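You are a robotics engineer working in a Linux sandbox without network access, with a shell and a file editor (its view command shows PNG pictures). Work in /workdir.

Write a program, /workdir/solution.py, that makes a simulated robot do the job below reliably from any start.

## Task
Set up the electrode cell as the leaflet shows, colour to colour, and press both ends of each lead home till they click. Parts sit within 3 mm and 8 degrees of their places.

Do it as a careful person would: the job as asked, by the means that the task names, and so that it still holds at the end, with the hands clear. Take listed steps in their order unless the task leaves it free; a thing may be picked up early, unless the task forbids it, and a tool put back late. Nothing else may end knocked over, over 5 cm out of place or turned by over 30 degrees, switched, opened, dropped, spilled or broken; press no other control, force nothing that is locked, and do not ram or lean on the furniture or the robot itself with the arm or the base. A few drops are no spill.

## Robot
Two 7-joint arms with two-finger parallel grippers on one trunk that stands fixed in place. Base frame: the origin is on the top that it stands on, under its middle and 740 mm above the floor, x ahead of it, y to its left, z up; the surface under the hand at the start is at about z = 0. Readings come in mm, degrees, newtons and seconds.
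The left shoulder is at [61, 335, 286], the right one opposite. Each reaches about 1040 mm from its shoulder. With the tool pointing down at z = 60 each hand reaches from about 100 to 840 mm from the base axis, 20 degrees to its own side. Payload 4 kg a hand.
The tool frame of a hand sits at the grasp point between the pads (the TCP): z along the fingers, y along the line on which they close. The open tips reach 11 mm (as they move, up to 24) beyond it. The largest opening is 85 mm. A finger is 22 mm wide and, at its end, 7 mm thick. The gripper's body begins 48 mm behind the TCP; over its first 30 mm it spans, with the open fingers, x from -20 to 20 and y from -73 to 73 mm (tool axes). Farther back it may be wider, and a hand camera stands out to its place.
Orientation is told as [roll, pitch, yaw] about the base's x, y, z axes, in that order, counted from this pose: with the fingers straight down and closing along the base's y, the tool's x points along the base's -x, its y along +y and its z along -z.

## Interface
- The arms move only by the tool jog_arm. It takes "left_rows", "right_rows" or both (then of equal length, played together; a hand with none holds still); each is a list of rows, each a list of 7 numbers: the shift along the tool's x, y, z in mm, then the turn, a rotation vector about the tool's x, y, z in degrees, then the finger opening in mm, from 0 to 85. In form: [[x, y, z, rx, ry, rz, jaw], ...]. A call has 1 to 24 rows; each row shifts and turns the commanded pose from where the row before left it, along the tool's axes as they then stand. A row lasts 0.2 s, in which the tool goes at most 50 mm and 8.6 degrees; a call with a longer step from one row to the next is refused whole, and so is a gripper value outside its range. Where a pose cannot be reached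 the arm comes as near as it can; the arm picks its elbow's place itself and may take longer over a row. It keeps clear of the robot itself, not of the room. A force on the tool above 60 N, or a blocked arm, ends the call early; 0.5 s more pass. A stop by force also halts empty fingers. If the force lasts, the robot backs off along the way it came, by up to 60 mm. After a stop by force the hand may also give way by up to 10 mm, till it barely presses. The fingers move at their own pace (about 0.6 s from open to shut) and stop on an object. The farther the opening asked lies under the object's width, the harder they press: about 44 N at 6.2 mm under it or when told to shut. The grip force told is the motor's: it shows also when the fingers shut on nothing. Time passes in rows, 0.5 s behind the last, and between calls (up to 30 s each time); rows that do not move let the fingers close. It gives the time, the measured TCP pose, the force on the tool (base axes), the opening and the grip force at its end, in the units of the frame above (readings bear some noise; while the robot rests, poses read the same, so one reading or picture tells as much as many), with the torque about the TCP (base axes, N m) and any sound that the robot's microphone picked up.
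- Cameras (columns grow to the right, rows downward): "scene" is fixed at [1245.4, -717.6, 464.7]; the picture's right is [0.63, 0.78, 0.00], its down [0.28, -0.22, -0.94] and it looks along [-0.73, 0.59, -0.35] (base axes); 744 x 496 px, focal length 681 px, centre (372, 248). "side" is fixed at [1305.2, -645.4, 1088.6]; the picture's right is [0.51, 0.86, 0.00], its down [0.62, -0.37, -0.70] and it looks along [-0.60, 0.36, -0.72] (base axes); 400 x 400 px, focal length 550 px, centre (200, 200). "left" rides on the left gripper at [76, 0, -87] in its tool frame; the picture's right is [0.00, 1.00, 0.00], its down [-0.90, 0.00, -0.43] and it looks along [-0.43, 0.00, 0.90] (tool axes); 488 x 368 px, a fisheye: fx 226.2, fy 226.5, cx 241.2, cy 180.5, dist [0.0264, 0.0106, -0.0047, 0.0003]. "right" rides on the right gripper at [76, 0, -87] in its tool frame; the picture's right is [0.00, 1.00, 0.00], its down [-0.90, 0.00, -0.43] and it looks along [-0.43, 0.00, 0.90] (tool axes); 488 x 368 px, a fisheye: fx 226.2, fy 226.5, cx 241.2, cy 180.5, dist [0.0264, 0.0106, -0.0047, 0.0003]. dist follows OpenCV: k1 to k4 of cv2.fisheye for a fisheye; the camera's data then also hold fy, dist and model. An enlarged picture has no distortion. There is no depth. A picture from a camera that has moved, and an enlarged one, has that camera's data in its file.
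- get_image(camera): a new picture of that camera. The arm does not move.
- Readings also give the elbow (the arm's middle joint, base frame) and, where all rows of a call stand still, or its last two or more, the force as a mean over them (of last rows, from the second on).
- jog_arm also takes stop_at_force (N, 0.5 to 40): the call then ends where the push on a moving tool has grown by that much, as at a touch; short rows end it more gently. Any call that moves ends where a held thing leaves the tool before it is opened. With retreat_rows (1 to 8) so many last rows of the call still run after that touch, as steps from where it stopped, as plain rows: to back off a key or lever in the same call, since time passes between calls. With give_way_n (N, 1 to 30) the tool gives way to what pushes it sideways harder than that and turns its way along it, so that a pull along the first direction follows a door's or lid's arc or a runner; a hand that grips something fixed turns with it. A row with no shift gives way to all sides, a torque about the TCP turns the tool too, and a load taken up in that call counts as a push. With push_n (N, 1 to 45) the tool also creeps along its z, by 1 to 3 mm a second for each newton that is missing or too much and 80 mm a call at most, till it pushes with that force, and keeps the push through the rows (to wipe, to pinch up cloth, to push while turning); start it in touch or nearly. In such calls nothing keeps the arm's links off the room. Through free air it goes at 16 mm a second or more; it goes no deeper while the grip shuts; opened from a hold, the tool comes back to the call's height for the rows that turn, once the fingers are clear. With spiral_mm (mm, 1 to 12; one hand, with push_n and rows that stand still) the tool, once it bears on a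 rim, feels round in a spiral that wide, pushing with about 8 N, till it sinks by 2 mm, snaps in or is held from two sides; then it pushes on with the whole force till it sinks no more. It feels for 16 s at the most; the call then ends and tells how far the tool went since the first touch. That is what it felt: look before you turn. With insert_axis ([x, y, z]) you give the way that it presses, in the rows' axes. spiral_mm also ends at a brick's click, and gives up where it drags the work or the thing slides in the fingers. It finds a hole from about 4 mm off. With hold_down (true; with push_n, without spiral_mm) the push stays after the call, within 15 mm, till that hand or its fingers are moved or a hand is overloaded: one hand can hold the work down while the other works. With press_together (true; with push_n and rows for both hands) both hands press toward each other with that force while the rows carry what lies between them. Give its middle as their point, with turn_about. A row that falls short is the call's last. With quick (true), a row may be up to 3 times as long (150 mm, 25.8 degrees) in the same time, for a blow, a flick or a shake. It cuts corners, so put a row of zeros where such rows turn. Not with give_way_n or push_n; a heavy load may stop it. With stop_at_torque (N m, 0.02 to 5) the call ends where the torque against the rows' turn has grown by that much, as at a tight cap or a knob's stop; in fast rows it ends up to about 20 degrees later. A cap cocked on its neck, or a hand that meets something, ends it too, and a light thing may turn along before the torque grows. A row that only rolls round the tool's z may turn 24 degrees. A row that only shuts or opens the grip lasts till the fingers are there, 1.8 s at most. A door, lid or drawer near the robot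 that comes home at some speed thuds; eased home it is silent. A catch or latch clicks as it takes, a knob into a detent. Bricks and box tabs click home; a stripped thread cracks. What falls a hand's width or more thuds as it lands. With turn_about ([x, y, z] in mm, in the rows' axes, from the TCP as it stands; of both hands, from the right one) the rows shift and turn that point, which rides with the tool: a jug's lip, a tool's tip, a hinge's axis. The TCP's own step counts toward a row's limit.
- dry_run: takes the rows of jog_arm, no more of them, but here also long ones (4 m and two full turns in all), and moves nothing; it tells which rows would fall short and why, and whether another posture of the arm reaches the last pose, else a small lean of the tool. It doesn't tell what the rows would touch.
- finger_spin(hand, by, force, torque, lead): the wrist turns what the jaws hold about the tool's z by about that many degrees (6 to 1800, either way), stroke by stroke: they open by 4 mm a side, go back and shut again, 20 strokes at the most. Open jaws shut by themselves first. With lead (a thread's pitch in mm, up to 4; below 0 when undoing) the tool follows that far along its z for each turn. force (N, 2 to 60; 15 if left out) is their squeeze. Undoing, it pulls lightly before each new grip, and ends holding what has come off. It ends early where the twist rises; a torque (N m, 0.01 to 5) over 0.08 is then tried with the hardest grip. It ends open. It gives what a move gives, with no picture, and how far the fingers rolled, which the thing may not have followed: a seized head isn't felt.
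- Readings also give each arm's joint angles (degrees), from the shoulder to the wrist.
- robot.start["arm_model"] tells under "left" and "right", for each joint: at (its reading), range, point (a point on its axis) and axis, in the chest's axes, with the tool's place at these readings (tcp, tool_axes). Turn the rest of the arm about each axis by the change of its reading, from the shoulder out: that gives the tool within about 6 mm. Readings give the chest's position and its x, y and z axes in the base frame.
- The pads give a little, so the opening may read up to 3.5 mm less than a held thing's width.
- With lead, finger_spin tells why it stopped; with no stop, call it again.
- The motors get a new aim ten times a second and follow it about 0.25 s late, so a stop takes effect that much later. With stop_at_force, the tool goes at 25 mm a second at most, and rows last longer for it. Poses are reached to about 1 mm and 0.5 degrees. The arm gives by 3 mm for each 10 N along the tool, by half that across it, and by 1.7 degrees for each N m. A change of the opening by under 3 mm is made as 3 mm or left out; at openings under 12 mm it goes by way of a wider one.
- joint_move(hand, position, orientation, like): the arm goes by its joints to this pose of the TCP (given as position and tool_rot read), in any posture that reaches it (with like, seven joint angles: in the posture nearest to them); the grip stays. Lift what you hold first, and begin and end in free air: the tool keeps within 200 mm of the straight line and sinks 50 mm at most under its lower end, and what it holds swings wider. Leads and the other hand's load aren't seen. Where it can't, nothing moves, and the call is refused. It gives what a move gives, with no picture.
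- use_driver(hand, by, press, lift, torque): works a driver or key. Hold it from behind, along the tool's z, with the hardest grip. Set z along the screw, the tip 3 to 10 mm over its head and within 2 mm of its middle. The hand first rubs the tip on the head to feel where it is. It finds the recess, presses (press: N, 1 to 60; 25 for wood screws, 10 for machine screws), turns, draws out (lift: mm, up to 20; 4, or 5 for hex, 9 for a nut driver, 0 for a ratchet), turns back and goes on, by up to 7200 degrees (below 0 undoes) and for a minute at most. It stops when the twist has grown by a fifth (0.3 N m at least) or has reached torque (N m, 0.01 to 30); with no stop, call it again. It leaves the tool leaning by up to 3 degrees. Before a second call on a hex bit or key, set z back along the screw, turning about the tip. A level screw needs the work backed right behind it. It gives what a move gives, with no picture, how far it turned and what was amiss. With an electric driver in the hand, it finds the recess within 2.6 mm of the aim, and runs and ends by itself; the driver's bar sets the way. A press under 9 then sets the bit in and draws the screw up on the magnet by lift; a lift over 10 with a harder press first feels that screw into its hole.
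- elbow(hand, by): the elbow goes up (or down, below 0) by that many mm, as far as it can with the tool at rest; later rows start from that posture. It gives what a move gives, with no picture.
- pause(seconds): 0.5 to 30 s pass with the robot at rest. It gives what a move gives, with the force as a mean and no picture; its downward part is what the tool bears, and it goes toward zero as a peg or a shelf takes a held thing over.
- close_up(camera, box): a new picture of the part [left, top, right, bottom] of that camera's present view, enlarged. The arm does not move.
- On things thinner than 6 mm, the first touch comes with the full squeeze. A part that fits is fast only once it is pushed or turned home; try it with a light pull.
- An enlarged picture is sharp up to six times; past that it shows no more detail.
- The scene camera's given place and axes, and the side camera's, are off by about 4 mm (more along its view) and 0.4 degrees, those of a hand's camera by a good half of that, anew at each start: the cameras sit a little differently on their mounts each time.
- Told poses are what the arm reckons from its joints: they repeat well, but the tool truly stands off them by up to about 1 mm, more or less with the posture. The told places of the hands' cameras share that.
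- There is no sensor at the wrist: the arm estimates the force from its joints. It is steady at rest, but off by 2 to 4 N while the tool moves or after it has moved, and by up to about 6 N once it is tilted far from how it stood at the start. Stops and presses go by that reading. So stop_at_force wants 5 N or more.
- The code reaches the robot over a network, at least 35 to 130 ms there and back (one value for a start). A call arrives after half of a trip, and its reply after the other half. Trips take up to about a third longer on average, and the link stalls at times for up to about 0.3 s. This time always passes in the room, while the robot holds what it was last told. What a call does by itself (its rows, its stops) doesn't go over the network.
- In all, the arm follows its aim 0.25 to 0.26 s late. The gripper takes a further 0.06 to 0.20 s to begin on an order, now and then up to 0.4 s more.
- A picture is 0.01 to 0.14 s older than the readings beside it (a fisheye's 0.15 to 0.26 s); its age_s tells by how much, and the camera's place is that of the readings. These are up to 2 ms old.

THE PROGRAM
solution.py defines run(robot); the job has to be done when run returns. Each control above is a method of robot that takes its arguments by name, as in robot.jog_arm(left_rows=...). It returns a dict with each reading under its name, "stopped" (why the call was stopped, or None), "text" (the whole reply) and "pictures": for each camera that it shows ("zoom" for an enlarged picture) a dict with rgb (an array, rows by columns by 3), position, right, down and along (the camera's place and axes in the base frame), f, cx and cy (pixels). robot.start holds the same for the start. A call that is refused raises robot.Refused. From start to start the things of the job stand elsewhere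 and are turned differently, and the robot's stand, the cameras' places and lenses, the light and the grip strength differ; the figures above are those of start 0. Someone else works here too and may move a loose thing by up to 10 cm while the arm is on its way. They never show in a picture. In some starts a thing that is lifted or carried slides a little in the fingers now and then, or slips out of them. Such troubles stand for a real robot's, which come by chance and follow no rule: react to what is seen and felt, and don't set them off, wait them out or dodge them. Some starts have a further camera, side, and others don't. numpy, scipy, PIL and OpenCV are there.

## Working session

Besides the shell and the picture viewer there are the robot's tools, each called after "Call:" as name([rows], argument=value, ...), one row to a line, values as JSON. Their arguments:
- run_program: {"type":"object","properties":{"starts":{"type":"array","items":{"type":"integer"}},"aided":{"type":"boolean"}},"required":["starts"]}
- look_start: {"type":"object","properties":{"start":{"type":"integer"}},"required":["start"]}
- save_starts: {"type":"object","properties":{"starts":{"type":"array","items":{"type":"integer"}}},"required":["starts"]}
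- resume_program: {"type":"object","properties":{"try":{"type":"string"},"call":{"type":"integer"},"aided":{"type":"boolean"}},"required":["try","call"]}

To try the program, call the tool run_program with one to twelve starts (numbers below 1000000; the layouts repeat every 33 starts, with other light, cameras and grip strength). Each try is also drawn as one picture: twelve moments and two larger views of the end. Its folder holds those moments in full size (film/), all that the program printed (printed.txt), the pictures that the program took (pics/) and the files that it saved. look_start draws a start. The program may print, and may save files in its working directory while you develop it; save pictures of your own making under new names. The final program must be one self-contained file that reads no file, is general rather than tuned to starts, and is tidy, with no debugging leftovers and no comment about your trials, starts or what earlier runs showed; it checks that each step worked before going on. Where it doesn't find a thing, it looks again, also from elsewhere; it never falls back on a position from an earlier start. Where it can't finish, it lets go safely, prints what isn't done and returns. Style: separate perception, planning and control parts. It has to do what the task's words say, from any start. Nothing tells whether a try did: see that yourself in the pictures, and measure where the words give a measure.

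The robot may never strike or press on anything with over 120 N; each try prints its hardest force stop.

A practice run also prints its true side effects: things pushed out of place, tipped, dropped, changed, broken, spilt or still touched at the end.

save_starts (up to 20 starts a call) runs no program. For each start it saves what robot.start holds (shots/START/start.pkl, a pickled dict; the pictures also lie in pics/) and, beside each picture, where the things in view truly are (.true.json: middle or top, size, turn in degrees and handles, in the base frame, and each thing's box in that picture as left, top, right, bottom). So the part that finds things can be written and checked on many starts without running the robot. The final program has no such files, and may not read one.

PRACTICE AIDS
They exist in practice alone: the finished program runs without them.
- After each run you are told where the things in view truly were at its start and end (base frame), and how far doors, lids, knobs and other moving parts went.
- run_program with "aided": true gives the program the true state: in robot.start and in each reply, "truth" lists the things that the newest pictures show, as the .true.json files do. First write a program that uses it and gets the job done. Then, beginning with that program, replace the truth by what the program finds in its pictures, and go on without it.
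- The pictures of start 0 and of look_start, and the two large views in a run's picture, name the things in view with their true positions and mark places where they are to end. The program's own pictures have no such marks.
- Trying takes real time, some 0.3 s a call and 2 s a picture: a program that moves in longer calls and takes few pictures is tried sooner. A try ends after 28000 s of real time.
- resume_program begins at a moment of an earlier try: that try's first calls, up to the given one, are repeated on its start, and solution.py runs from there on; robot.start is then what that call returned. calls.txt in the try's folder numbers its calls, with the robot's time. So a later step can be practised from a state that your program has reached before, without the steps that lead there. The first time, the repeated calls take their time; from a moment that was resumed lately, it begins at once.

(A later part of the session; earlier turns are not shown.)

```bash
cd /workdir && cat src/d_motion.py src/f_hand.py
```

```text
# ======================================================================================
# Planning
# ======================================================================================

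class Arm:
    """Kinematics of one arm."""

    UPPER, FORE, WRIST = 421.0, 314.0, 310.0
    SWIVELS = np.array([0.0, -22, 22, -45, 45, -70, 70])

    def __init__(self, model, chest):
        self.limits = np.radians(model["range"])
        self.limits[3, 0] = np.radians(12)                # never quite stretched
        self.axes = unit(model["axis"]) @ chest[:3, :3].T
        self.points = carry(chest, model["point"])
        self.tool = chest @ pose(model["tcp"], np.array(model["tool_axes"]).T)
        self.tool, self.points, self.axes = self.forward(-np.radians(model["at"]))
        self.shoulder = np.r_[self.points[0, :2], self.points[1, 2]]
        self.base = frame(Z, np.cross(self.axes[1], Z))
        self.signs = np.sign([a @ self.base[:, 2 - i % 2] for i, a in enumerate(self.axes)])

    def forward(self, q):
        """Tool pose, and a point and the direction of each joint's axis."""
        turns = turn(self.axes, np.degrees(q))
        joints = pose(self.points - (turns @ self.points[..., None])[..., 0], turns)
        T, points, axes = np.eye(4), [], []
        for i in range(7):
            T = T @ joints[..., i, :, :]
            points.append(carry(T, self.points[i]))
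            axes.append(T[..., :3, :3] @ self.axes[i])
        return T @ self.tool, np.stack(points, -2), np.stack(axes, -2)

    def solve(self, T, q, rounds=4):
        """The joint angles nearest to q that reach T, and by how much they miss it."""
        for _ in range(rounds):
            now, points, axes = self.forward(q)
            error = np.r_[(origin(T) - origin(now)) / 300, np.radians(rotvec(T[:3, :3] @ now[:3, :3].T))]
            J = np.c_[np.cross(axes, origin(now) - points) / 300, axes].T
            step = J.T @ np.linalg.solve(J @ J.T + 3e-4 * np.eye(6), error)
            q = q + step * min(1.0, 0.3 / max(abs(step).max(), 1e-9))
        return q, 300 * norm(error)

    def slack(self, q):
        """Degrees from each joint to its nearer end."""
        return np.degrees(np.minimum(q - self.limits[:, 0], self.limits[:, 1] - q))

    def follow(self, q, path, slack=3.0):
        """The joint angles along a path of poses, or None if the arm can't follow it."""
        slack = np.minimum(slack, self.slack(q) - 0.5)
        track = []
        for T in path:
            q, miss = self.solve(T, q, 3)
            if miss > 3 or (self.slack(q) < slack).any():
                return None
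            track.append(q)
        return np.array(track)

    def postures(self, T):
        """Joint angles for each swivel of the elbow and either bend of the wrist; the elbows."""
        reach = (origin(T) - self.WRIST * axis(T, 2) - self.shoulder)[..., None, :] @ self.base
        length = norm(reach)[..., None]
        u = reach / length
        along = np.minimum((length ** 2 + self.UPPER ** 2 - self.FORE ** 2) / (2 * length), self.UPPER - 1e-3)
        up = unit(Z - u * u[..., 2:])
        swivel = np.radians(self.SWIVELS)[:, None]
        out = up * np.cos(swivel) + np.cross(u, up) * np.sin(swivel)
        elbow = u * along + out * np.sqrt(self.UPPER ** 2 - along ** 2)
        upper, fore = unit(elbow), unit(reach - elbow)
        hinge = unit(np.cross(out, u)) * self.signs[3]
        a1 = np.degrees(np.arctan2(upper[..., 1], upper[..., 0]))
        a2, a4 = angle(upper, Z), angle(upper, fore) * self.signs[3]
        R = turn(Z, a1) @ turn(Y, a2)
        hinge = (hinge[..., None, :] @ R)[..., 0, :]
        a3 = np.degrees(np.arctan2(-hinge[..., 0], hinge[..., 1]))
        R = R @ turn(Z, a3) @ turn(Y, a4)
        back = abs(a3) > 110                              # the same place with the shoulder leaning back
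        a1, a2, a3 = a1 + 180 * back, np.where(back, -a2, a2), a3 + 180 * back
        W = R.swapaxes(-1, -2) @ self.base.T @ T[..., None, :3, :3] @ self.tool[:3, :3].T @ self.base
        a5 = np.degrees(np.arctan2(W[..., 1, 2], W[..., 0, 2]))
        a6 = np.degrees(np.arccos(np.clip(W[..., 2, 2], -1, 1)))
        a7 = np.degrees(np.arctan2(W[..., 2, 1], -W[..., 2, 0]))
        q = np.concatenate([np.stack([a1, a2, a3, a4, a5, a6, a7], -1),
                            np.stack([a1, a2, a3, a4, a5 + 180, -a6, a7 + 180], -1)], -2)
        return np.radians((q * self.signs + 180) % 360 - 180), elbow @ self.base.T + self.shoulder

    def raised(self, T, height):
        """A pose lifted to at least this height, and drawn in as far as the arm's length asks."""
        T = shifted(T, Z * max(0.0, height - T[2, 3]))
        reach = origin(T) - self.WRIST * axis(T, 2) - self.shoulder
        excess = norm(reach[:2]) - np.sqrt(max((self.UPPER + self.FORE - 13) ** 2 - reach[2] ** 2, 0))
        return shifted(T, -unit(reach * [1, 1, 0]) * max(excess, 0))

    def links(self, elbow, wrist):
        """Spheres round the upper arm and the forearm."""
        s = np.linspace(0, 1, 6)[:-1, None]
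        elbow, wrist = elbow[..., None, :], wrist[..., None, :]
        parts = np.broadcast_arrays(elbow + 0.7 * s * (self.shoulder - elbow), elbow + (s + 0.1) * (wrist - elbow))
        return np.concatenate(parts, -2), 65.0

    def spheres(self, q):
        T, points, _ = self.forward(q)
        return self.links(points[..., 3, :], origin(T) - self.WRIST * axis(T, 2))

    def best_postures(self, stations, world):
        """For rows of poses, each to be passed in one posture: its joint angles and its cost."""
        q, elbow = self.postures(stations)
        slack = self.slack(q).min(1)
        wrist = origin(stations) - self.WRIST * axis(stations, 2)
        room = np.tile(world.clearance(*self.links(elbow, wrist[..., None, :])).min(1), 2)
        cost = (np.exp(-np.maximum(slack, 0) / 12).sum(-1) * 3 + np.tile(abs(self.SWIVELS), 2) / 45
                + (abs(q[:, 0, :, 4]) / 2.5) ** 4 + np.exp(-np.maximum(room, 0) / 25))
        cost[(slack.min(-1) < 6) | (room < 0) | (np.ptp(q, axis=1).max(-1) > 1.2)] = np.inf
        best, rows = cost.argmin(1), np.arange(len(q))
        return q[rows, 0, best], cost[rows, best]


FINGERS = box([-14, 14], [-60, 60], [-60, 26])          # where they may be, in the tool frame


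def hand_spheres(opening, load=None):
    """Spheres that cover gripper, camera, wrist and what is held: centres (tool frame), radii."""
    face, tip = opening / 2, tip_reach(opening)
    knuckle, corner = (face + 7.5, tip - 44.5), (face + 25.5, tip - 51)
    crank = np.array([55.2, -63.5]) + opening / 85 * np.array([6.9, -23.8])
    rows = []
    for start, end, count, xs, radius in [
            ((face + 3.5, tip - 3.5), (face + 3.5, tip - 34), 6, (-7.5, 0, 7.5), 3.5),
            ((face + 9.5, tip - 10.5), (face + 9.5, tip - 38), 5, (-3, 3), 4.2),
            (knuckle, corner, 3, (-7, 7), 9), (corner, crank, 4, (-6, 6), 11),
            (crank, (30.6, -83.5), 2, (0,), 17), (knuckle, (13.2, -77.5), 3, (-12, 12), 10)]:
        for y, z in np.linspace(start, end, count):
            rows += [(x, side * y, z, radius) for x in xs for side in (-1, 1)]
    rows += [(0, y, -82, 25) for y in (-20, 20)] + [(0, 0, z, 49) for z in (-122, -150)]
    rows += [(0, 0, z, 58) for z in (-190, -230, -270, -310)]
    rows += [(-41, y, z, 20) for y in (-7, 7) for z in (-99, -113)] + [(79, 0, -102, 27), (52, 0, -115, 22)]
    rows = np.array(rows) if load is None else np.r_[rows, load]
    return rows[:, :3], rows[:, 3]


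def swing(A, B, s, long_way):
    """Rotations between those of two poses: the tool's z swings over while it rolls evenly."""
    hinge, degrees = unit(np.cross(axis(A, 2), axis(B, 2))), angle(axis(A, 2), axis(B, 2))
    rest = (turn(hinge, degrees) @ A[:3, :3]).T @ B[:3, :3]
    roll = np.degrees(np.arctan2(rest[1, 0], rest[0, 0]))
    roll -= 360 * np.sign(roll) * long_way
    return turn(hinge, s * degrees) @ A[:3, :3] @ turn(Z, s * roll), degrees + abs(roll)


def plan_route(arm, world, spheres, start, q, stations, posture, cruise):
    """Ways to the first of the stations, from where the arm can go on through the others.

    Each way is a list of legs: (poses, None) for rows, (pose, joint angles) for a joint move.
    """
    goal = stations[0]
    onward = np.concatenate([[goal]] + [straight(a, b) for a, b in zip(stations, stations[1:])])
    need = np.minimum(12.0, world.room(np.array([start, goal]), spheres) - 1)
    below = max((spheres[1] - spheres[0] @ T[2, :3]).max() for T in (start, goal))
    lowest = max(min(start[2, 3], goal[2, 3]), cruise + below)
    heights = [lowest] + [h for h in (110, 160, 200, 240, 290, 350, 420, 480) if h > lowest + 15]

    def clear(tools, track=None):
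        off = origin(tools)[:, None] - origin(np.array([start, goal]))
        wanted = need + 0.15 * norm(off[..., :2]) + np.minimum(0.15 * abs(off[..., 2]), np.maximum(2 - need, 0))
        wanted = np.minimum(12.0, wanted.min(1))
        return ((world.room(tools, spheres) >= wanted).all()
                and (track is None or world.clearance(*arm.spheres(track)).min() > -8))

    def vertical(A, B):
        return straight(A, B, 20) if gap(A, B)[0] > 1e-6 else np.zeros((0, 4, 4))

    for long_way in (False, True):
        tries = 0
        for height in heights:
            A, B = arm.raised(start, height), arm.raised(goal, height)
            count = int(np.ceil(max(1, gap(A, B)[0] / 21, swing(A, B, 1.0, long_way)[1] / 4)))
            s = np.arange(1, count + 1) / count
            across = pose(origin(A) + s[:, None] * (origin(B) - origin(A)), swing(A, B, s, long_way)[0])
            legs = [vertical(start, A), across, vertical(B, goal)]
            if tries < 2 and clear(np.concatenate(legs)):
                tries += 1
                rows = np.concatenate([leg[::-2][::-1] for leg in legs])
                track = arm.follow(q, np.concatenate([rows, onward]))
                if track is not None and world.clearance(*arm.spheres(track)).min() > -8:
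                    yield [(rows, None)]
                    break
    for height in heights:
        A, B = arm.raised(start, height), arm.raised(goal, height)
        up, down = vertical(start, A), vertical(B, goal)
        rise, sink = arm.follow(q, [start, *up]), arm.follow(arm.solve(goal, posture)[0], [goal, *vertical(goal, B)])
        if rise is None or sink is None:
            continue
        track = np.linspace(rise[-1], sink[-1], 49)
        tools = arm.forward(track)[0]
        if clear(np.concatenate([up, tools[1:-1], down]), track):
            chord = np.linspace(origin(A), origin(B), 49)
            wide = norm(origin(tools) - chord).max() > 140 or tools[:, 2, 3].min() < min(A[2, 3], B[2, 3]) - 35
            stops = [i + abs(track[i:i + 13, 5]).clip(0, 0.3).argmax() for i in (12, 28) if wide]       # not with a straight wrist
            hops = [(tools[i], track[i]) for i in stops] + [(B, sink[-1])]
            yield [(up, None), *hops, (down, None)]


def plan_view(arm, world, q, target, distance, steepness=(90, 75, 60), avoid=(), dislike=None, spare=18.0):
    """Hand poses and postures to see a target from, best first, and not along the ways to avoid.
    What is to dislike about other ways is told by a function."""
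    bearing, elevation, roll = grid(np.arange(0, 360, 30), steepness, np.arange(0, 360, 30))
    way = heading(bearing, elevation)
    cost = abs(elevation - steepness[0]) / (25 if len(steepness) > 2 else 3)
    keep = world.in_sight(target + way * distance, target, spare) & ((elevation < 90) | (bearing == 0))
    for other in avoid:
        keep &= angle(way, other) > 28
    way, roll, cost = way[keep], roll[keep], cost[keep]
    if dislike and len(way):
        ways, which = np.unique(way, axis=0, return_inverse=True)
        cost += dislike(ways)[which.ravel()]
    R = frame(-way, X) @ turn(Z, roll) @ turn(Y, np.interp(distance, [200, 250, 380], [17, 7, 3]))
    tools = pose(target + way * distance - R @ origin(CAMERA), R)
    room = world.room(tools, hand_spheres(85))
    tools, cost = tools[room > 14], cost[room > 14]
    if not len(tools):
        return []
    postures, strain = arm.best_postures(tools[:, None], world)
    cost += strain + abs(postures - q).max(-1) * 1.2
    return [(tools[i], postures[i]) for i in np.argsort(cost)[:4] if np.isfinite(cost[i])]


# ======================================================================================
# Control
# ======================================================================================

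class Link:
    """The robot, with its newest reply and readings, and a count of the clicks that it heard."""

    def __init__(self, robot):
        self.robot, self.reply, self.readings, self.clicks = robot, robot.start, dict(robot.start), 0

    def call(self, control, **arguments):
        try:
            self.reply = getattr(self.robot, control)(**arguments)
        except self.robot.Refused as refusal:
            raise Trouble(f"{control} was refused: {refusal}") from None
        self.readings.update(self.reply)
        self.clicks += bool(re.search(r"heard:.*(snap|click)", self.reply["text"]))
        return self.reply

    def colour_cast(self, camera):
        return colour_cast(self.call("get_image", camera=camera)["pictures"][camera]["rgb"])

    def close_up(self, camera, place, radius):
        """An enlarged picture of a ball round a place, which is given in the camera's frame."""
        lens = self.robot.start["pictures"][camera]
        half, size = lens["f"] * np.arctan(radius / norm(place)), np.array(lens["rgb"].shape[1::-1])
        spot = np.clip(project(place, *optics(lens)), min(half, 60), size - min(half, 60))
        corners = np.r_[np.maximum(spot - half, 0), np.minimum(spot + half, size)]
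        return self.call("close_up", camera=camera, box=[int(round(c)) for c in corners])["pictures"]["zoom"]


class SceneCamera:
    """The fixed camera, which sees from the side what a hand's camera sees from above."""

    def __init__(self, link):
        self.link, self.told = link, camera_pose(link.robot.start["pictures"]["scene"])
        self.correction, self.cast = np.eye(4), link.colour_cast("scene")

    def picture(self, target, radius):
        picture = self.link.close_up("scene", carry(invert(self.correction @ self.told), target), radius)
        return View(picture, self.correction, self.cast)


class Hand:
    """One arm with its gripper and camera."""

    def __init__(self, link, name):
        start = link.robot.start
        self.link, self.name = link, name
        self.arm = Arm(start["arm_model"][name], pose(start["chest position"], np.array(start["chest axes"]).T))
        self.correction = np.eye(4)     # from the camera's told place to its true one
        self.cast = np.ones(3)
        self.aim = self.pose            # the commanded pose
        self.jaw = min(self.opening, 85.0)
        self.load = None                # spheres round what is held

    def reading(self, what):
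        return self.link.readings[f"{self.name}_{what}"]

    @property
    def pose(self):
        R = Rotation.from_euler("xyz", self.reading("tool_rot"), degrees=True).as_matrix()
        return pose(self.reading("position"), R @ DOWN)

    @property
    def joints(self):
        return np.radians(self.reading("joint angles"))

    @property
    def opening(self):
        return self.reading("opening")

    @property
    def force(self):
        return np.array(self.reading("force"))

    def spheres(self):
        return hand_spheres(self.opening, self.load)

    def solids(self):
        """This arm as an obstacle for the other."""
        tool, points, _ = self.arm.forward(self.joints)
        limbs = [post(a - 50 * unit(b - a), b + 50 * unit(b - a), 60) for a, b in (points[[1, 3]], points[[3, 5]])]
        return limbs + placed(tool, [post(-360 * Z, -100 * Z, 60), box([-62, 106], [-28, 28], [-140, -75]),
                                     box([-22, 22], [-76, 76], [-110, 25])])

    def jog(self, rows, **options):
        rows = [[float(v) for v in row] + [float(self.jaw)] for row in rows]
        return self.link.call("jog_arm", **{f"{self.name}_rows": rows}, **options)

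    def follow(self, path, **options):
        """Go through these poses; tells whether the arm got to the last one."""
        for first in range(0, len(path), 24):
            poses = np.array([self.aim, *path[first:first + 24]])
            steps = invert(poses[:-1]) @ poses[1:]
            reply = self.jog(np.c_[origin(steps), rotvec(steps[:, :3, :3])], **options)
            if reply["stopped"] or "out of reach" in reply["text"]:
                self.aim = self.pose
                if "on the row's line" in reply["text"]:
                    line = np.concatenate([straight(a, b, 0.2) for a, b in zip(poses, poses[1:])])
                    nearest, way = line[norm(origin(line - self.pose)).argmin()], unit(origin(poses[-1] - poses[0]))
                    self.aim = shifted(nearest, way * (origin(self.pose - nearest) @ way))
                return False
            self.aim = poses[-1]
        return True

    def go(self, goal, step=45.0, **options):
        return self.follow(straight(self.aim, goal, step), **options)

    def feel(self, goal, step=2.5, force=6.0):
        """Go slowly till the tool touches something; tells whether it got there untouched."""
        return self.go(goal, step, stop_at_force=force)

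    def line_up(self, goal, way, distances):
        """Come along a line to these distances before a goal. The arm lags behind its aim, steadily
        while it keeps its way: gives the aim that takes the tool to the goal."""
        aim = goal
        for distance in distances:
            if not self.feel(shifted(aim, -distance * way), 5):
                raise Trouble("something is in the hand's way")
            aim = self.aim @ invert(self.pose) @ goal
        return aim

    def seek(self, way):
        """Feel round, pressing lightly, for the hole whose rim the load bears on."""
        self.jog(np.zeros((2, 6)), push_n=8, spiral_mm=4, insert_axis=(way @ self.pose[:3, :3]).tolist())
        self.aim = self.pose

    def press(self, goal, way, idle, limit, step=2.0):
        """Push on step by step till it clicks, or the force has grown from the idle one by the limit,
        or the tool is at the goal. Tells whether the limit was reached."""
        clicks = self.link.clicks
        for _ in range(40):
            push = (idle - self.force) @ way
            if self.link.clicks > clicks or push > limit or origin(self.pose - goal) @ way > 0:
                break
            sideways = self.force - idle + way * push
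            self.go(shifted(self.aim, step * way + unit(sideways) * np.clip(norm(sideways) / 8 - 0.4, 0, 0.8)))
        return push > limit

    def hold_down(self, force):
        self.jog(np.zeros((2, 6)), push_n=force, hold_down=True)
        self.aim = self.pose

    def ease(self, way):
        """Take back the part of the aim that only presses along this way."""
        self.go(shifted(self.aim, way * min(origin(self.pose - self.aim) @ way, 0)))

    def rest(self, seconds=0.5):
        self.link.call("pause", seconds=seconds)

    def grip(self, jaw):
        self.jaw = float(np.clip(jaw, 0, 85))
        self.jog([np.zeros(6)])

    def joint_move(self, goal, posture):
        angles = Rotation.from_matrix(goal[:3, :3] @ DOWN).as_euler("xyz", degrees=True)
        reply = self.link.call("joint_move", hand=self.name, position=origin(goal).tolist(),
                               orientation=angles.tolist(), like=np.degrees(posture).tolist())
        arrived = not reply["stopped"] and max(gap(self.pose, goal)) < 6
        self.aim = goal if arrived else self.pose
        return arrived

    def travel(self, world, stations, posture, cruise=0.0):
        """Go clear of everything to the first of the stations; tells whether there was a way."""
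        if max(gap(self.aim, self.pose)) > 2.5:
            self.aim = self.pose
        for _ in range(3):
            start = self.aim
            for legs in plan_route(self.arm, world, self.spheres(), start, self.joints, stations, posture, cruise):
                try:
                    if all(self.follow(T) if like is None else self.joint_move(T, like) for T, like in legs):
                        return True
                except Trouble:
                    pass
                if self.link.reply["stopped"]:
                    raise Trouble("the arm was stopped on its way")
                if gap(start, self.aim)[0] > 0:
                    break
            else:
                if world.room(start, self.spheres()) > 12 or not self.feel(shifted(start, 60 * Z), 5, 10):
                    break
        return False

    def view(self, picture):
        return View(picture, self.pose @ self.correction @ invert(self.pose), self.cast)

    def picture(self, target, radius):
        """An enlarged picture of a ball round the target."""
        self.rest()
        return self.view(self.link.close_up(self.name, carry(invert(self.pose @ CAMERA), target), radius))
```

```bash
cd /workdir && cat src/c_things.py
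```

```text
# ---- The things of the job. Each has a frame whose z points up as it stands, or back as it goes in ----

LEADS = ("blue", "green", "red")
CONNECTORS, PLUGS = ([f"{colour} {end}" for colour in LEADS] for end in ("connector", "plug"))
HOLES = {"yellow": (-13.4, 13.4), "blue": (13.4, 13.4), "red": (13.4, -13.4), "green": (-13.4, -13.4)}
SOCKETS = {"green": 28.0, "red": 70.0, "blue": 112.0}
RACK = {"red": -60.0, "yellow": -20.0, "green": 20.0, "blue": 60.0}
RING = np.array([-75.0, 0, 35])         # the middle of the ring's floor on the potentiostat
TAILS = {"connector": [17.0, 0, 4.7], "plug": [0.0, 0, 23]}           # where the cable leaves each end of a lead
CABLE = 340.0                           # how far apart those ends may be taken
TABLE = ((-60.0, 1100.0), (-420.0, 420.0))

# Where each part belongs, in the order of the leaflet: on which thing, and how in that thing's frame.
SEATS = {
    "glass": ("potentiostat", pose(RING)),
    "magnet": ("glass", pose([0, 0, 4])),
    "lid": ("potentiostat", pose(RING + 52 * Z)),
    **{f"{colour} electrode": ("lid", pose([x, y, 36])) for colour, (x, y) in HOLES.items()},
    **{f"{colour} connector": (f"{colour} electrode", pose([0, 0, 24.5])) for colour in LEADS},
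    **{f"{colour} plug": ("potentiostat", pose([SOCKETS[colour], -74.3, 48], turn(X, 90))) for colour in LEADS},
}


class Rest(NamedTuple):
    """One way in which a thing may rest, and the round mark by which it is spotted then."""
    attitude: np.ndarray                # its pose, with the mark straight above the origin
    height: float                       # of the mark
    look: str
    radius: float
    inner: float = 0.0                  # of a mark that is a ring
    turns: int = 1                      # how many headings to try
    reach: float = 6.0
    spread: tuple = (4, 4, 1, 0.3, 0.3, 15)


class Kind(NamedTuple):
    model: list
    solids: list                        # its body first
    rests: list
    size: float                         # radius of a ball that holds it
    enough: float = 0.42                # the share of its outline that shows it beyond doubt


def lying(colour, radius):
    return Rest(pose(radius * Z, turn(Y, 90)), radius, colour, 8, turns=8, spread=(5, 5, 2, 8, 8, 25))


def electrode(colour):
    radius, look, top = (2.6, "light", 26) if colour == "yellow" else (1.7, "yellow", 24)
    return Kind([(rod(-14 * Z, 14 * Z, 5.9), colour), (rod(14 * Z, top * Z, radius), look)],
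                [post(-14 * Z, 14 * Z, 6), post(-58 * Z, -14 * Z, 3), post(14 * Z, top * Z, radius)],
                [Rest(pose(68 * Z), 72, colour, 7, spread=(4, 4, 1.5, 1, 1, 0.01)), lying(colour, 6)], 30)


def holder(colours):
    """The holder with these electrodes in it."""
    heads = [(rod([RACK[c], 0, 54], [RACK[c], 0, 82], 5.9), c) for c in colours]
    return Kind([(block([-82, 82], [-20.5, 20.5], [54]), "light"), *heads],
                [box([-83, 83], [-22, 22], [0, 55]), box([-89, 89], [-36, 36], [0, 10])],
                [Rest(pose(-RACK[c] * X), 72, c, 7, 0, 30, 10, (5, 5, 1, 0.1, 0.1, 8)) for c in colours[:2]], 100, 0.3)


def connector(colour):
    return Kind([(rod(-10.5 * Z, 10.5 * Z, 7.5), colour)],
                [post(-10.5 * Z, 10.5 * Z, 7.5), post([7, 0, 4.7], [17, 0, 4.7], 2.4)],
                [lying(colour, 7.5), Rest(pose(10.5 * Z), 12, colour, 8, spread=(4, 4, 2, 5, 5, 0.01))], 20)


def plug(colour):
    return Kind([(rod(-14 * Z, 14 * Z, 6), colour), (rod(14 * Z, 23 * Z, 3.6, 2.3), colour),
                 (rod(-27.5 * Z, -14 * Z, 1.7), "light")],
                [post(-14 * Z, 14 * Z, 6), post(-28 * Z, -14 * Z, 1.8), post(14 * Z, 24 * Z, 3)], [lying(colour, 6)], 30)


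KINDS = {
    "potentiostat": Kind(
        [(rod(RING, RING + 11 * Z, 34.3), "dark"), (disc(RING + 11 * Z, 28.5), "pale"),
         (block([-139.4, 30], [-59.7, 59.7], [35]), "light"), (block([0, 139.4], [-59.7, 59.7], [83.5]), "light")],
        [box([-140, 140], [-60, 60], [0, 35]), box([0, 140], [-60.5, 60], [0, 84]), post(RING, RING + 11 * Z, 34.5),
         post([-75, 45, 35], [-75, 45, 111], 4)],
        [Rest(pose([75, 0, 0]), 46, "dark", 34.3, 28.5, 24, 20, (6, 6, 0.3, 0.05, 0.05, 10))], 160),
    "leaflet": Kind(
        [(np.array([[x, y, z] for x in (-210, 210) for y, z in ((-96, 2), (56, 263))], float), "light")],
        [(pose([0, -20, 132], turn(X, -30.2)), np.array([214, 8, 156]), False), box([-214, 214], [-50, 100], [0, 70]),
         box([-214, 214], [10, 100], [0, 180])],
        [], 260),
    "holder": holder(list(HOLES)),
    "glass": Kind(
        [(disc(60 * Z, 28), "pale"), (disc(60 * Z, 25), "dim")], [post(0 * Z, 60 * Z, 28)],
        [Rest(pose(), 60, "pale", 28.3, 24.7, reach=4, spread=(4, 4, 1, 0.3, 0.3, 0.01))], 45),
    "magnet": Kind(
        [(rod(0 * Z, 11 * Z, 9.5), "light")], [post(0 * Z, 11 * Z, 9.5)],
        [Rest(pose(), 8, "light", 10, spread=(4, 4, 1, 0.3, 0.3, 0.01))], 15, 0.55),
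    "lid": Kind(
        [(rod(8 * Z, 22 * Z, 30), "light"), *((block([4.7 * s, 9.4 * s], [28, 52.7], [14, 22]), "light") for s in (-1, 1)),
         *((disc([x, y, 22], 9), colour) for colour, (x, y) in HOLES.items())],
        [post(0 * Z, 22 * Z, 30), box([-10, 10], [25, 53], [13, 22])],
        [Rest(pose(), 20, "light", 30, turns=12, reach=8)], 55),
    **{f"{colour} electrode": electrode(colour) for colour in HOLES},
    **{f"{colour} connector": connector(colour) for colour in LEADS},
    **{f"{colour} plug": plug(colour) for colour in LEADS},
}
RINGS = {colour: (disc([x, -60.5, 48], 11.2, Y), colour) for colour, x in SOCKETS.items()}
FRONT = [*RINGS.values(), KINDS["potentiostat"].model[-1]]
GLASS_FLOOR = [(disc(4 * Z, 25), "dim")]
MAGNET_IN_GLASS = [(rod(0 * Z, 11 * Z, 9.5), "pale")]


def find_tail(body, colour, views):
    """Turn a connector's body so that its tail is where the views show one. Also tells how much
    better that is than a tail at the other end."""
    flip, roll = grid([0, 180], np.arange(0, 360, 6))
    poses = body @ spin(X, flip) @ spin(Z, roll)
    along, around = grid(np.arange(-9.0, 2), np.arange(0, 360, 45))
    tail = carry(poses, TAILS["connector"] + along[:, None] * X + 1.2 * heading(around)[:, [2, 0, 1]])
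    score = 0
    for view in views:
        free = np.ones(view.size[::-1], np.uint8)
        cv2.fillConvexPoly(free, cv2.convexHull(np.int32(view.project(carry(body, rod(-11 * Z, 11 * Z, 8))))), 0)
        x, y = np.moveaxis(np.clip(view.project(tail), 0, view.size - 1).astype(int), -1, 0)
        score = score + (free[y, x] * (2 * view.sample(LOOKS[colour][0], tail) - 1)).mean(1) / len(views)
    best = score.argmax()
    return poses[best], score[best] - 1.3 * max(score[flip != flip[best]].max(), 0)


def find_leaflet(views, open_side):
    """The leaflet is too large for one view: try it everywhere along the wall, against all of them."""
    x, y, yaw = grid(np.arange(150, 960, 24), np.arange(60, 380, 20), np.arange(-42, 43, 7))
    guesses = pose(np.c_[x, -open_side * y, 0 * x], turn(Z, yaw + 90 + 90 * open_side))
    model = KINDS["leaflet"].model
    places, outward, _ = outline(model, np.array([0, -500, 420]), 32)
    score = 0
    for view in views:
        inside, outside = (carry(guesses, places + side * outward) for side in (-18, 18))
        step = np.log((view.sample(0, inside) + 15) / (view.sample(0, outside) + 15))
        score = score + (np.tanh(2 * step) * view.shows(inside) * view.shows(outside)).sum(1)
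    return best_fit(model, views, guesses[np.argsort(score)[-3:]], (15, 15, 1, 0.1, 0.1, 5), 25)


def sort_of(name):
    return name.split()[-1]


def colour_of(name):
    return name.split()[0]


def ends_of(colour):
    return [f"{colour} plug", f"{colour} connector"]


def middle(name, T):
    return carry(T, KINDS[name].model[0][0].mean(0))


def around(place, reach):
    return [(place[i] - reach, place[i] + reach) for i in (0, 1)]


class Scene:
    """Where the things are believed to be."""

    def __init__(self, open_side):
        self.open_side, self.kinds, self.poses = open_side, dict(KINDS), {}
        self.seated, self.racked = set(), list(HOLES)
        self.hints = {}                 # where to look first for things whose pose isn't known
        self.doubtful = set()           # ends of leads that are too covered to tell how they lie
        self.cables = {}                # by colour, places on the leads round the end that was inspected last
        self.other_arm = []
        self.misses = []                # tool poses from which taking a part went wrong
        self.fixed = [post([60, y, 0], [60, y, 335], 52) for y in (-330, 330)]          # the robot's own columns
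        self.fixed += [post(0 * Z, 150 * Z, 75), post(0 * Z, 1000 * Z, 30), box([-430, -230], [-999, 999], [0, 1500]),
                       box([-999, 2000], sorted([-420 * open_side, -620 * open_side]), [0, 1500])]      # and the walls

    def solids(self, names):
        return [solid for name in names if name in self.poses for solid in placed(self.poses[name], KINDS[name].solids)]

    def obstacles(self, without=(), floor=0.0, other_arm=True):
        unknown = [] if "leaflet" in self.poses else [box([150, 1150], [-600, 600], [0, 270])]
        things = self.solids(name for name in self.poses
                             if name not in without and (name in self.seated or sort_of(name) not in TAILS))
        return Obstacles(self.fixed + self.other_arm * other_arm + unknown + things, floor)

    def tethered(self, name, hang=0.0, without=()):
        """The obstacles for a hand that holds a part, or holds its cable so far from it."""
        world = self.obstacles(without)
        for other in self.seated.intersection(ends_of(colour_of(name))) if sort_of(name) in TAILS else []:
            world.leash = origin(self.poses[other]), CABLE - hang
        return world

    def cruise(self):
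        """The height above which no cable hangs."""
        return 175.0 if any(sort_of(name) == "connector" for name in self.seated) else 0.0

    def ground(self, name):
        """The height of what a thing stands on."""
        line = self.poses[name][:3, 3] * [1, 1, 0] + np.arange(0.5, self.poses[name][2, 3] + 2)[:, None] * Z
        return float((Obstacles(self.solids(["potentiostat", "holder"])).distance(line) < 0).sum())

    def note(self, name, T):
        """Put a thing down as being at this pose; what it carries goes along."""
        for part in self.seated:
            if SEATS[part][0] == name:
                self.note(part, T @ invert(self.poses[name]) @ self.poses[part])
        self.poses[name] = T
        if name == "holder":
            self.poses.update({f"{colour} electrode": T @ pose([RACK[colour], 0, 68]) for colour in self.racked})

    def lose(self, name, place):
        if name not in ("potentiostat", "holder"):        # those stay in the way till they are found
            self.poses.pop(name, None)
        self.hints[name] = place * [1, 1, 0]

    def unrack(self, name):
        self.racked = [colour for colour in self.racked if f"{colour} electrode" != name]
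        self.kinds["holder"] = holder(self.racked)

    def seat(self, name):
        host, seat = SEATS[name]
        return self.poses[host] @ seat

    def strands(self, name):
        """Places that may get in the way as this part is taken: on its own lead, and on the others."""
        if sort_of(name) not in TAILS:
            return np.zeros((2, 0, 4))
        own = self.cables[colour_of(name)]
        own = own[Obstacles(self.solids([name]), -np.inf).distance(own[:, :3]) > 7]
        others = [self.cables[colour] for colour in LEADS if colour != colour_of(name)]
        return own[own[:, 3] <= 3.6], np.concatenate([own[own[:, 3] > 3.6], *others])

    def cord(self, name, views):
        """How the cable runs from an end of a lead."""
        tails = self.poses[name][None]
        if sort_of(name) == "connector" and name in self.doubtful:
            flip, roll = grid([0, 180], np.arange(0, 360, 15))
            tails = tails @ spin(X, flip) @ spin(Z, roll)
        return trace_cable(colour_of(name), views, Obstacles(self.solids(["potentiostat", name])),
                           carry(tails, TAILS[sort_of(name)]), axis(tails, 2 if sort_of(name) == "plug" else 0))

    def find_ends(self, colour, views):
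        """Note the loose ends of a lead that are among the places on it; gives their names."""
        loose, found = [name for name in ends_of(colour) if name not in self.seated], {}
        seats = Obstacles([solid for name in (*ends_of(colour), f"{colour} electrode")
                           for solid in placed(self.seat(name), KINDS[name].solids)], -np.inf)
        thick = self.cables[colour]
        thick = thick[(thick[:, 3] > 3.6) & (seats.distance(thick[:, :3]) > 6)]
        attitudes = frame(np.r_[heading(*grid(np.arange(0, 360, 45), [0, -40, 40])), [Z, -Z]], [0.3, 0.5, 0.1])
        for _ in range(3):
            if len(thick):
                near = norm(thick[:, :3] - thick[thick[:, 3].argmax(), :3]) < 25
                guesses, thick = pose(thick[near, :3].mean(0), attitudes), thick[~near]
                fits = {name: best_fit(KINDS[name].model, views, guesses, (4, 4, 4, 20, 20, 20), 6) for name in loose}
                name = max(loose, key=lambda name: fits[name][1])
                if fits[name][1] > found.get(name, 0.3):
                    self.poses[name], found[name] = fits[name]
        for name, share in found.items():
            margin = np.inf
            if sort_of(name) == "connector":
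                self.poses[name], margin = find_tail(self.poses[name], colour, views)
            (self.doubtful.add if margin < 0.08 or share < KINDS[name].enough else self.doubtful.discard)(name)
        return list(found)

    def search(self, name, views, area=TABLE, most=4):
        """Where in the views a thing may be, as (pose, share of its outline seen), best first."""
        kind, found = self.kinds[name], []
        others = [other for other in self.poses if other != name]
        screens = Obstacles(self.fixed + self.solids(other for other in others if other in self.seated
                                                     or other == "leaflet" or "electrode" in other and name != "holder"))
        supports = Obstacles(self.solids(other for other in others if other in ("potentiostat", "holder")))
        for rest in kind.rests:
            marks = [(*spot, view) for view in views for spot in spots(view, rest.look, rest.height, rest.radius, rest.inner, area)]
            tried = 0
            for _, place, view in sorted(marks, key=lambda mark: -mark[0]):
                ray = np.linspace(place, view.eye, 200)
                if tried == most or screens.distance(ray[6:], 5).min() < 2:
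                    continue
                inside = np.flatnonzero(supports.distance(ray - rest.height * Z + Z, 5) < 0) if rest.height < 30 else []
                if len(inside) and supports.distance(ray, 5).min() < 0:         # it lies on top of something
                    place = ray[inside[-1]]
                guesses = pose(place - rest.height * Z, turn(Z, np.arange(rest.turns) * 360 / rest.turns)) @ rest.attitude
                found.append(best_fit(kind.model, [view], guesses, rest.spread, rest.reach))
                tried += 1
        found.sort(key=lambda one: -one[1])
        return [(T, share) for i, (T, share) in enumerate(found)
                if all(norm(origin(T) - origin(better)) > 12 for better, _ in found[:i])]
```

```bash
cd /workdir && cat src/g_observer.py
```

```text
class Observer:
    """Takes a hand's camera where it is needed, and keeps the scene up to date."""

    TILES = ((520, 140), (180, 140), (860, 140), (700, -110))       # ahead, and toward the open side
    FINE = (3.0, 2.2, 1.6, 1.2, 1.0)
    IN_PADS = (1.5, 0.5, 0.7, 0.4, 2, 1)                            # how far a part may be from where it was gripped

    def __init__(self, hand, scene):
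        self.hand, self.scene, self.scene_camera = hand, scene, SceneCamera(hand.link)
        self.end_views = []

    def stand_over(self, target, distance, steepness, **wishes):
        hand, world = self.hand, self.scene.obstacles()
        for scale in (1.0, 1.35, 1.8):
            for tool, posture in plan_view(hand.arm, world, hand.joints, target, distance * scale, steepness, **wishes):
                if hand.travel(world, [tool], posture, self.scene.cruise()):
                    return
        raise Trouble("there is no place to look from")

    def look(self, target, radius, distance=200.0, steepness=(75, 90, 60, 45), **wishes):
        self.stand_over(target, distance, steepness, **wishes)
        return self.hand.picture(target, radius)

    def survey(self, steepness=(90, 75, 60)):
        """Pictures of the whole table."""
        views = []
        for x, y in self.TILES:
            target = np.array([x, y * self.scene.open_side, 0.0])
            self.stand_over(target, 520, steepness, spare=340)
            if not self.scene.poses and not views:
                self.hand.cast = self.hand.link.colour_cast(self.hand.name)
            views.append(self.hand.picture(target, 290))
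        return views

    def calibrate(self):
        """Learn the camera's true place by rolling the hand over the ring."""
        hand, world, series = self.hand, self.scene.obstacles(), []
        ring = self.scene.poses["potentiostat"] @ pose(RING + 11 * Z)
        model = [(corners - RING - 11 * Z, look) for corners, look in KINDS["potentiostat"].model[:2]]
        hand.grip(30)
        for height in (250, 95):
            tools = pose(origin(ring) + height * Z, DOWN @ turn(Z, np.arange(0, 360, 15)))
            postures, cost = hand.arm.best_postures(tools[:, None], world)
            cost += 3 * abs(postures[:, 6])
            if cost.min() < np.inf and hand.travel(world, [tools[cost.argmin()]], postures[cost.argmin()]):
                sightings = []
                for roll in (-110, 0, 110):
                    hand.go(tools[cost.argmin()] @ spin(Z, roll))
                    T, share = fit(model, [hand.picture(origin(ring), 50)], ring, (5, 5, 5, 0.3, 0.3, 0.01), (8, 6, 4, *self.FINE))
                    sightings += [(hand.pose, origin(T))] * int(share > 0.4)
                series.append(sightings)
        hand.correction = calibrate(series, ring[2, 3])

    def align_scene_camera(self):
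        """Move the scene camera so that it sees the potentiostat where the hand's camera does."""
        camera, T = self.scene_camera, self.scene.poses["potentiostat"]
        view = camera.picture(carry(T, [70, -30, 60]), 110)
        guesses = T @ pose(block([-8, 0, 8], [0], [-8, 0, 8]))
        found, share = best_fit(FRONT, [view], guesses, (6, 6, 6, 0.01, 0.01, 0.01), 10)
        if share > 0.25:
            camera.correction = pose(origin(T - found)) @ camera.correction

    def sketch(self, names, views, area=TABLE):
        """Note roughly where these things are."""
        for name in names:
            self.scene.poses.pop(name, None)
        for name in names:
            for T in self.candidates(name, views, area)[:1]:
                self.scene.note(name, T)

    def candidates(self, name, views, area=TABLE):
        """Where the views may show a thing, best first, but not where another is known to be."""
        rivals = [middle(other, T) for other, T in self.scene.poses.items()
                  if other != name and name != "holder"
                  and (other in self.scene.seated or "electrode" in other or other in ("potentiostat", "lid"))]
        found = [T for T, share in self.scene.search(name, views, area)
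                 if share > 0.6 * KINDS[name].enough and all(norm(middle(name, T) - rival) > 14 for rival in rivals)]
        plugs = [self.scene.poses[other] for other in PLUGS if other in self.scene.poses and name in CONNECTORS]
        return sorted(found, key=lambda T: any(gap(T, other)[0] < 18 for other in plugs))     # a plug passes for a connector

    def inspect(self, name, T, sides=1):
        """Look closely where a thing may be, from so many sides if it doesn't show. If it is there,
        measure its pose from two sides and note it."""
        kind, seen = self.scene.kinds[name], []
        distance, spare = max(200.0, 2.6 * kind.size), min(kind.size + 5, 60)
        for _ in range(sides + 1):
            target = middle(name, T)
            views = [self.look(target, kind.size + 25, distance, avoid=seen, spare=spare)]
            found, share = max([fit(kind.model, views, T, self.freedom(name, T), (5.0, 4.0, *self.FINE)),
                                *self.scene.search(name, views, around(target, kind.size + 30), 3)], key=lambda one: one[1])
            if share > 0.8 * kind.enough:
                T = found
                if norm(middle(name, T) - target) < 20:
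                    break
            else:
                seen.append(views[0].eye - target)
                if len(seen) == sides:
                    return False
        views.append(self.look(middle(name, T), kind.size + 20, distance, (65, 80, 50), avoid=[views[0].eye - target], spare=spare))
        T, share = fit(kind.model, views, T, self.freedom(name, T), (5.0, 4.0, *self.FINE))
        if share > kind.enough:
            self.scene.note(name, T)
        return share > kind.enough

    def look_round(self, place, count):
        """Wide views of a place from so many sides, as far as the hand gets there."""
        views, bulky = [], self.scene.solids(["potentiostat", "holder", "leaflet", "glass", "lid"])
        for steepness in ((75, 90, 60, 45), (60, 75, 45), (60, 75, 45))[-count:]:
            with suppress(Trouble):
                views.append(self.look(place, 110, 250, steepness, avoid=[view.eye - place for view in views], spare=30))
                views[-1].screen = bulky + placed(self.hand.pose, [FINGERS])
        return views

    def inspect_end(self, name, place):
        """Look round a place and note the cables there; and the end of a lead, if it is there."""
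        scene = self.scene
        for _ in range(2):
            self.end_views = self.look_round(place, 3)
            if len(self.end_views) < 2:
                return False
            scene.cables = {colour: coloured_places(colour, self.end_views) for colour in LEADS}
            if name not in scene.find_ends(colour_of(name), self.end_views):
                return False
            place, aimed_at = origin(scene.poses[name]), place
            if norm(place - aimed_at) < 45:
                break
        return True

    def inspect_cord(self, name):
        """Follow the cable from the end that was inspected last."""
        farther_on = self.scene.cord(name, self.end_views).places[20]
        return self.scene.cord(name, self.end_views + self.look_round(farther_on, 2))

    @staticmethod
    def freedom(name, T):
        """How far a rough pose may be off: what stands keeps its height and stays upright."""
        return (3, 3, 3, 8, 8, 8) if abs(T[2, 2]) < 0.99 else (3, 3, 0.7, 0.2, 0.2, 4)

    def clues(self, name):
        """Where a thing may be, and from how many sides to look there: where it was last seen, then
        round there, then all over the table."""
        scene = self.scene
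        if name in scene.poses:
            last = scene.poses[name]
            yield last, 1
            scene.lose(name, origin(last))
        if name in scene.hints:
            place = scene.hints.pop(name)
            nearby = self.look(place, 190, 380, (90, 75, 60), spare=150)
            yield from zip(self.candidates(name, [nearby], around(place, 220)), (2, 1, 1))
        for steepness in ((90, 75, 60), (60, 75, 45)):
            yield from zip(self.candidates(name, self.survey(steepness)), (3, 2, 1, 1))

    def locate(self, name):
        tried = []
        for T, sides in self.clues(name):
            with suppress(Trouble):
                if sort_of(name) not in TAILS:
                    if self.inspect(name, T, sides):
                        return
                elif sum(norm(origin(T) - place) < 30 for place in tried) < (1 if sides < 3 else 2):
                    tried.append(origin(T))
                    if self.inspect_end(name, origin(T)):
                        return
        raise Trouble(f"the {name} isn't found")

    def refine(self, name, target=None, radius=None):
        """Correct a thing's pose by a picture from where the hand is; tells whether it shows there."""
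        kind, T = self.scene.kinds[name], self.scene.poses[name]
        view = self.hand.picture(middle(name, T) if target is None else target, radius or kind.size + 10)
        spread = (1.5, 1.5, 0.3, 0.3, 0.3, 2)
        T, share = fit(kind.model, [view], T, spread, self.FINE)
        if share > 0.6 * kind.enough:
            self.scene.note(name, T)
        return share > 0.6 * kind.enough

    def find_sockets(self):
        """Correct the potentiostat's pose by a look at its front."""
        T, seen = self.scene.poses["potentiostat"], []
        target = carry(T, [SOCKETS["red"], -60, 48])
        for _ in range(3):
            view = self.look(target, 95, 250, (45, 60), avoid=seen, spare=60,
                             dislike=lambda ways: (angle(ways, Z - 1.5 * axis(T, 1)) / 25) ** 2)
            guesses = T @ pose(block([0], [-5, 5, 15], [0]))
            found, share = best_fit(FRONT, [view], guesses, (5, 5, 0.3, 0.05, 0.05, 3), 8)
            if share > 0.35:
                return self.scene.note("potentiostat", found)
            seen.append(view.eye - target)
        raise Trouble("the sockets aren't found")

    def look_into_glass(self):
        """Note where the glass in the ring is, and the magnet in it; tells which of them are there."""
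        scene, seat = self.scene, self.scene.seat("glass")
        view = self.look(origin(seat), 48, 200, (90, 80), spare=80)
        glass, share = fit(GLASS_FLOOR, [view], seat, (1, 1, 1, 0.1, 0.1, 0.01), self.FINE)
        if share < 0.3 or gap(glass, seat)[0] > 4:
            return []
        scene.note("glass", pose(origin(glass) * [1, 1, 0] + seat[2, 3] * Z, seat[:3, :3]))
        guesses = scene.seat("magnet") @ pose(block([-10, 0, 10], [-10, 0, 10], [0]))
        magnet, share = best_fit(MAGNET_IN_GLASS, [view], guesses, (5, 5, 0.1, 0.01, 0.01, 0.01), 7)
        if share < 0.7:
            return ["glass"]
        scene.note("magnet", magnet)
        return ["glass", "magnet"]

    def check(self, name):
        """Look, from several sides if need be, whether a part is in its seat, and note its pose if so."""
        if name in ("glass", "magnet"):
            return name in self.look_into_glass()
        kind, seat, sort, seen = KINDS[name], self.scene.seat(name), sort_of(name), []
        if sort == "connector" and name in self.scene.poses and abs(self.scene.poses[name][2, 2]) > 0.7:
            seat = pose(origin(seat), frame(axis(seat, 2), axis(self.scene.poses[name], 0)))
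        target, model = middle(name, seat), kind.model[:2] if sort == "plug" else kind.model
        spread, leeway = ((3, 3, 1, 3, 3, 0.01), 8) if sort == "connector" else ((1.5, 1.5, 1.5, 2, 2, 2), 3.5)
        for _ in range(3):
            view = self.look(target, kind.size + 15, 200, (60, 75, 45), avoid=seen, spare=min(kind.size, 40))
            T, share = fit(model, [view], seat, spread, (5.0, 4.0, *self.FINE), seat[:3, :3])
            if share > 0.75 * kind.enough and gap(T, seat)[0] < leeway and gap(T, seat)[1] < 8:
                self.scene.note(name, T)
                return True
            seen.append(view.eye - target)
        return False

    def in_hand(self, name, held):
        """How a part lies in the tool frame, as it is seen between the fingers."""
        kind, tool = KINDS[name], self.hand.pose
        view = self.hand.picture(middle(name, tool @ held), kind.size + 15)
        if sort_of(name) == "electrode":
            self.refine("lid", origin(self.scene.seat(name)) - 14 * Z, 45)
        return invert(tool) @ fit(kind.model, [view], tool @ held, self.IN_PADS, self.FINE, tool[:3, :3])[0]

    def sight(self, name, held, helper):
        """How the end of a lead lies in the tool frame, going by where pictures from several sides show it against
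        its seat. The cable may have swung it in the fingers."""
        scene, sort, host, tool = self.scene, sort_of(name), SEATS[name][0], self.hand.pose
        target, part, host_pose = carry(scene.seat(name), (HANDLING[sort].mouth + 14) * Z), tool @ held, scene.poses[host]
        model, host_model = KINDS[name].model, [RINGS[colour_of(name)]] if sort == "plug" else KINDS[host].model
        marks = carry(part, model[0][0]), carry(host_pose, host_model[0][0])
        screen, views = placed(tool, finger_solids(self.hand.opening)) + scene.solids(scene.seated - {host}), []

        def take(view):
            """Use a view if it shows both, moved so that it shows the seat where that is believed to be."""
            view.screen = screen + placed(part, KINDS[name].solids)
            found, share = fit(host_model, [view], host_pose, (3, 3, 3, 0.01, 0.01, 0.01), (7.0, 5.0, 4.0, *self.FINE), count=80)
            view.screen = screen
            if share > 0.4 and view.shows(marks[0]).mean() > 0.3:
                view.move(origin(host_pose - found))
                views.append(view)

        def likeness(ways):
            """How nearly the least like view that there is runs along each of these ways."""
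            return np.min([abs(ways @ unit(view.eye - target)) for view in views] or [np.zeros(len(ways))], 0)

        def crossed():
            return bool(views) and likeness(unit([view.eye - target for view in views])).min() < 0.8

        def dislike(ways):
            eyes = target + 270 * ways[:, None]
            return 6 * likeness(ways) ** 2 + 8 * sum(Obstacles(screen).hides(m + 0 * eyes, eyes).mean(1) for m in marks)

        own_view = self.hand.picture(target, 45)
        take(own_view)
        take(self.scene_camera.picture(target, 45))
        seen = []
        while sort == "connector" and not crossed() and len(seen) < 3:
            view = helper.look(target, avoid=seen, dislike=dislike)
            if view is None:
                break
            seen.append(view.eye - target)
            take(view)
        if not crossed() and own_view not in views:
            views.append(own_view)
        if not crossed():
            part = shifted(part, views[0].eye - origin(tool @ self.hand.correction @ CAMERA)) if own_view is views[0] else part
            return invert(tool) @ fit(model, views, part, self.IN_PADS, self.FINE, tool[:3, :3])[0]
        T, share = fit(model, views, part, (2.5, 2, 2.5, 1, 6, 1), (4.0, *self.FINE), tool[:3, :3])
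        x, z, swing = grid([-4, 4], [-4, 4], [-36, -18, 0, 18, 36])
        pads = tool @ pose((tip_reach(self.hand.opening) - 5) * Z)
        guesses = pads @ pose(np.c_[x, 0 * x, z], turn(Y, swing)) @ invert(pads) @ part
        other, other_share = best_fit(model, views, guesses, (3, 2, 3, 1, 10, 1), 4, tool[:3, :3])
        return invert(tool) @ (other if other_share > share + 0.12 else T)
```

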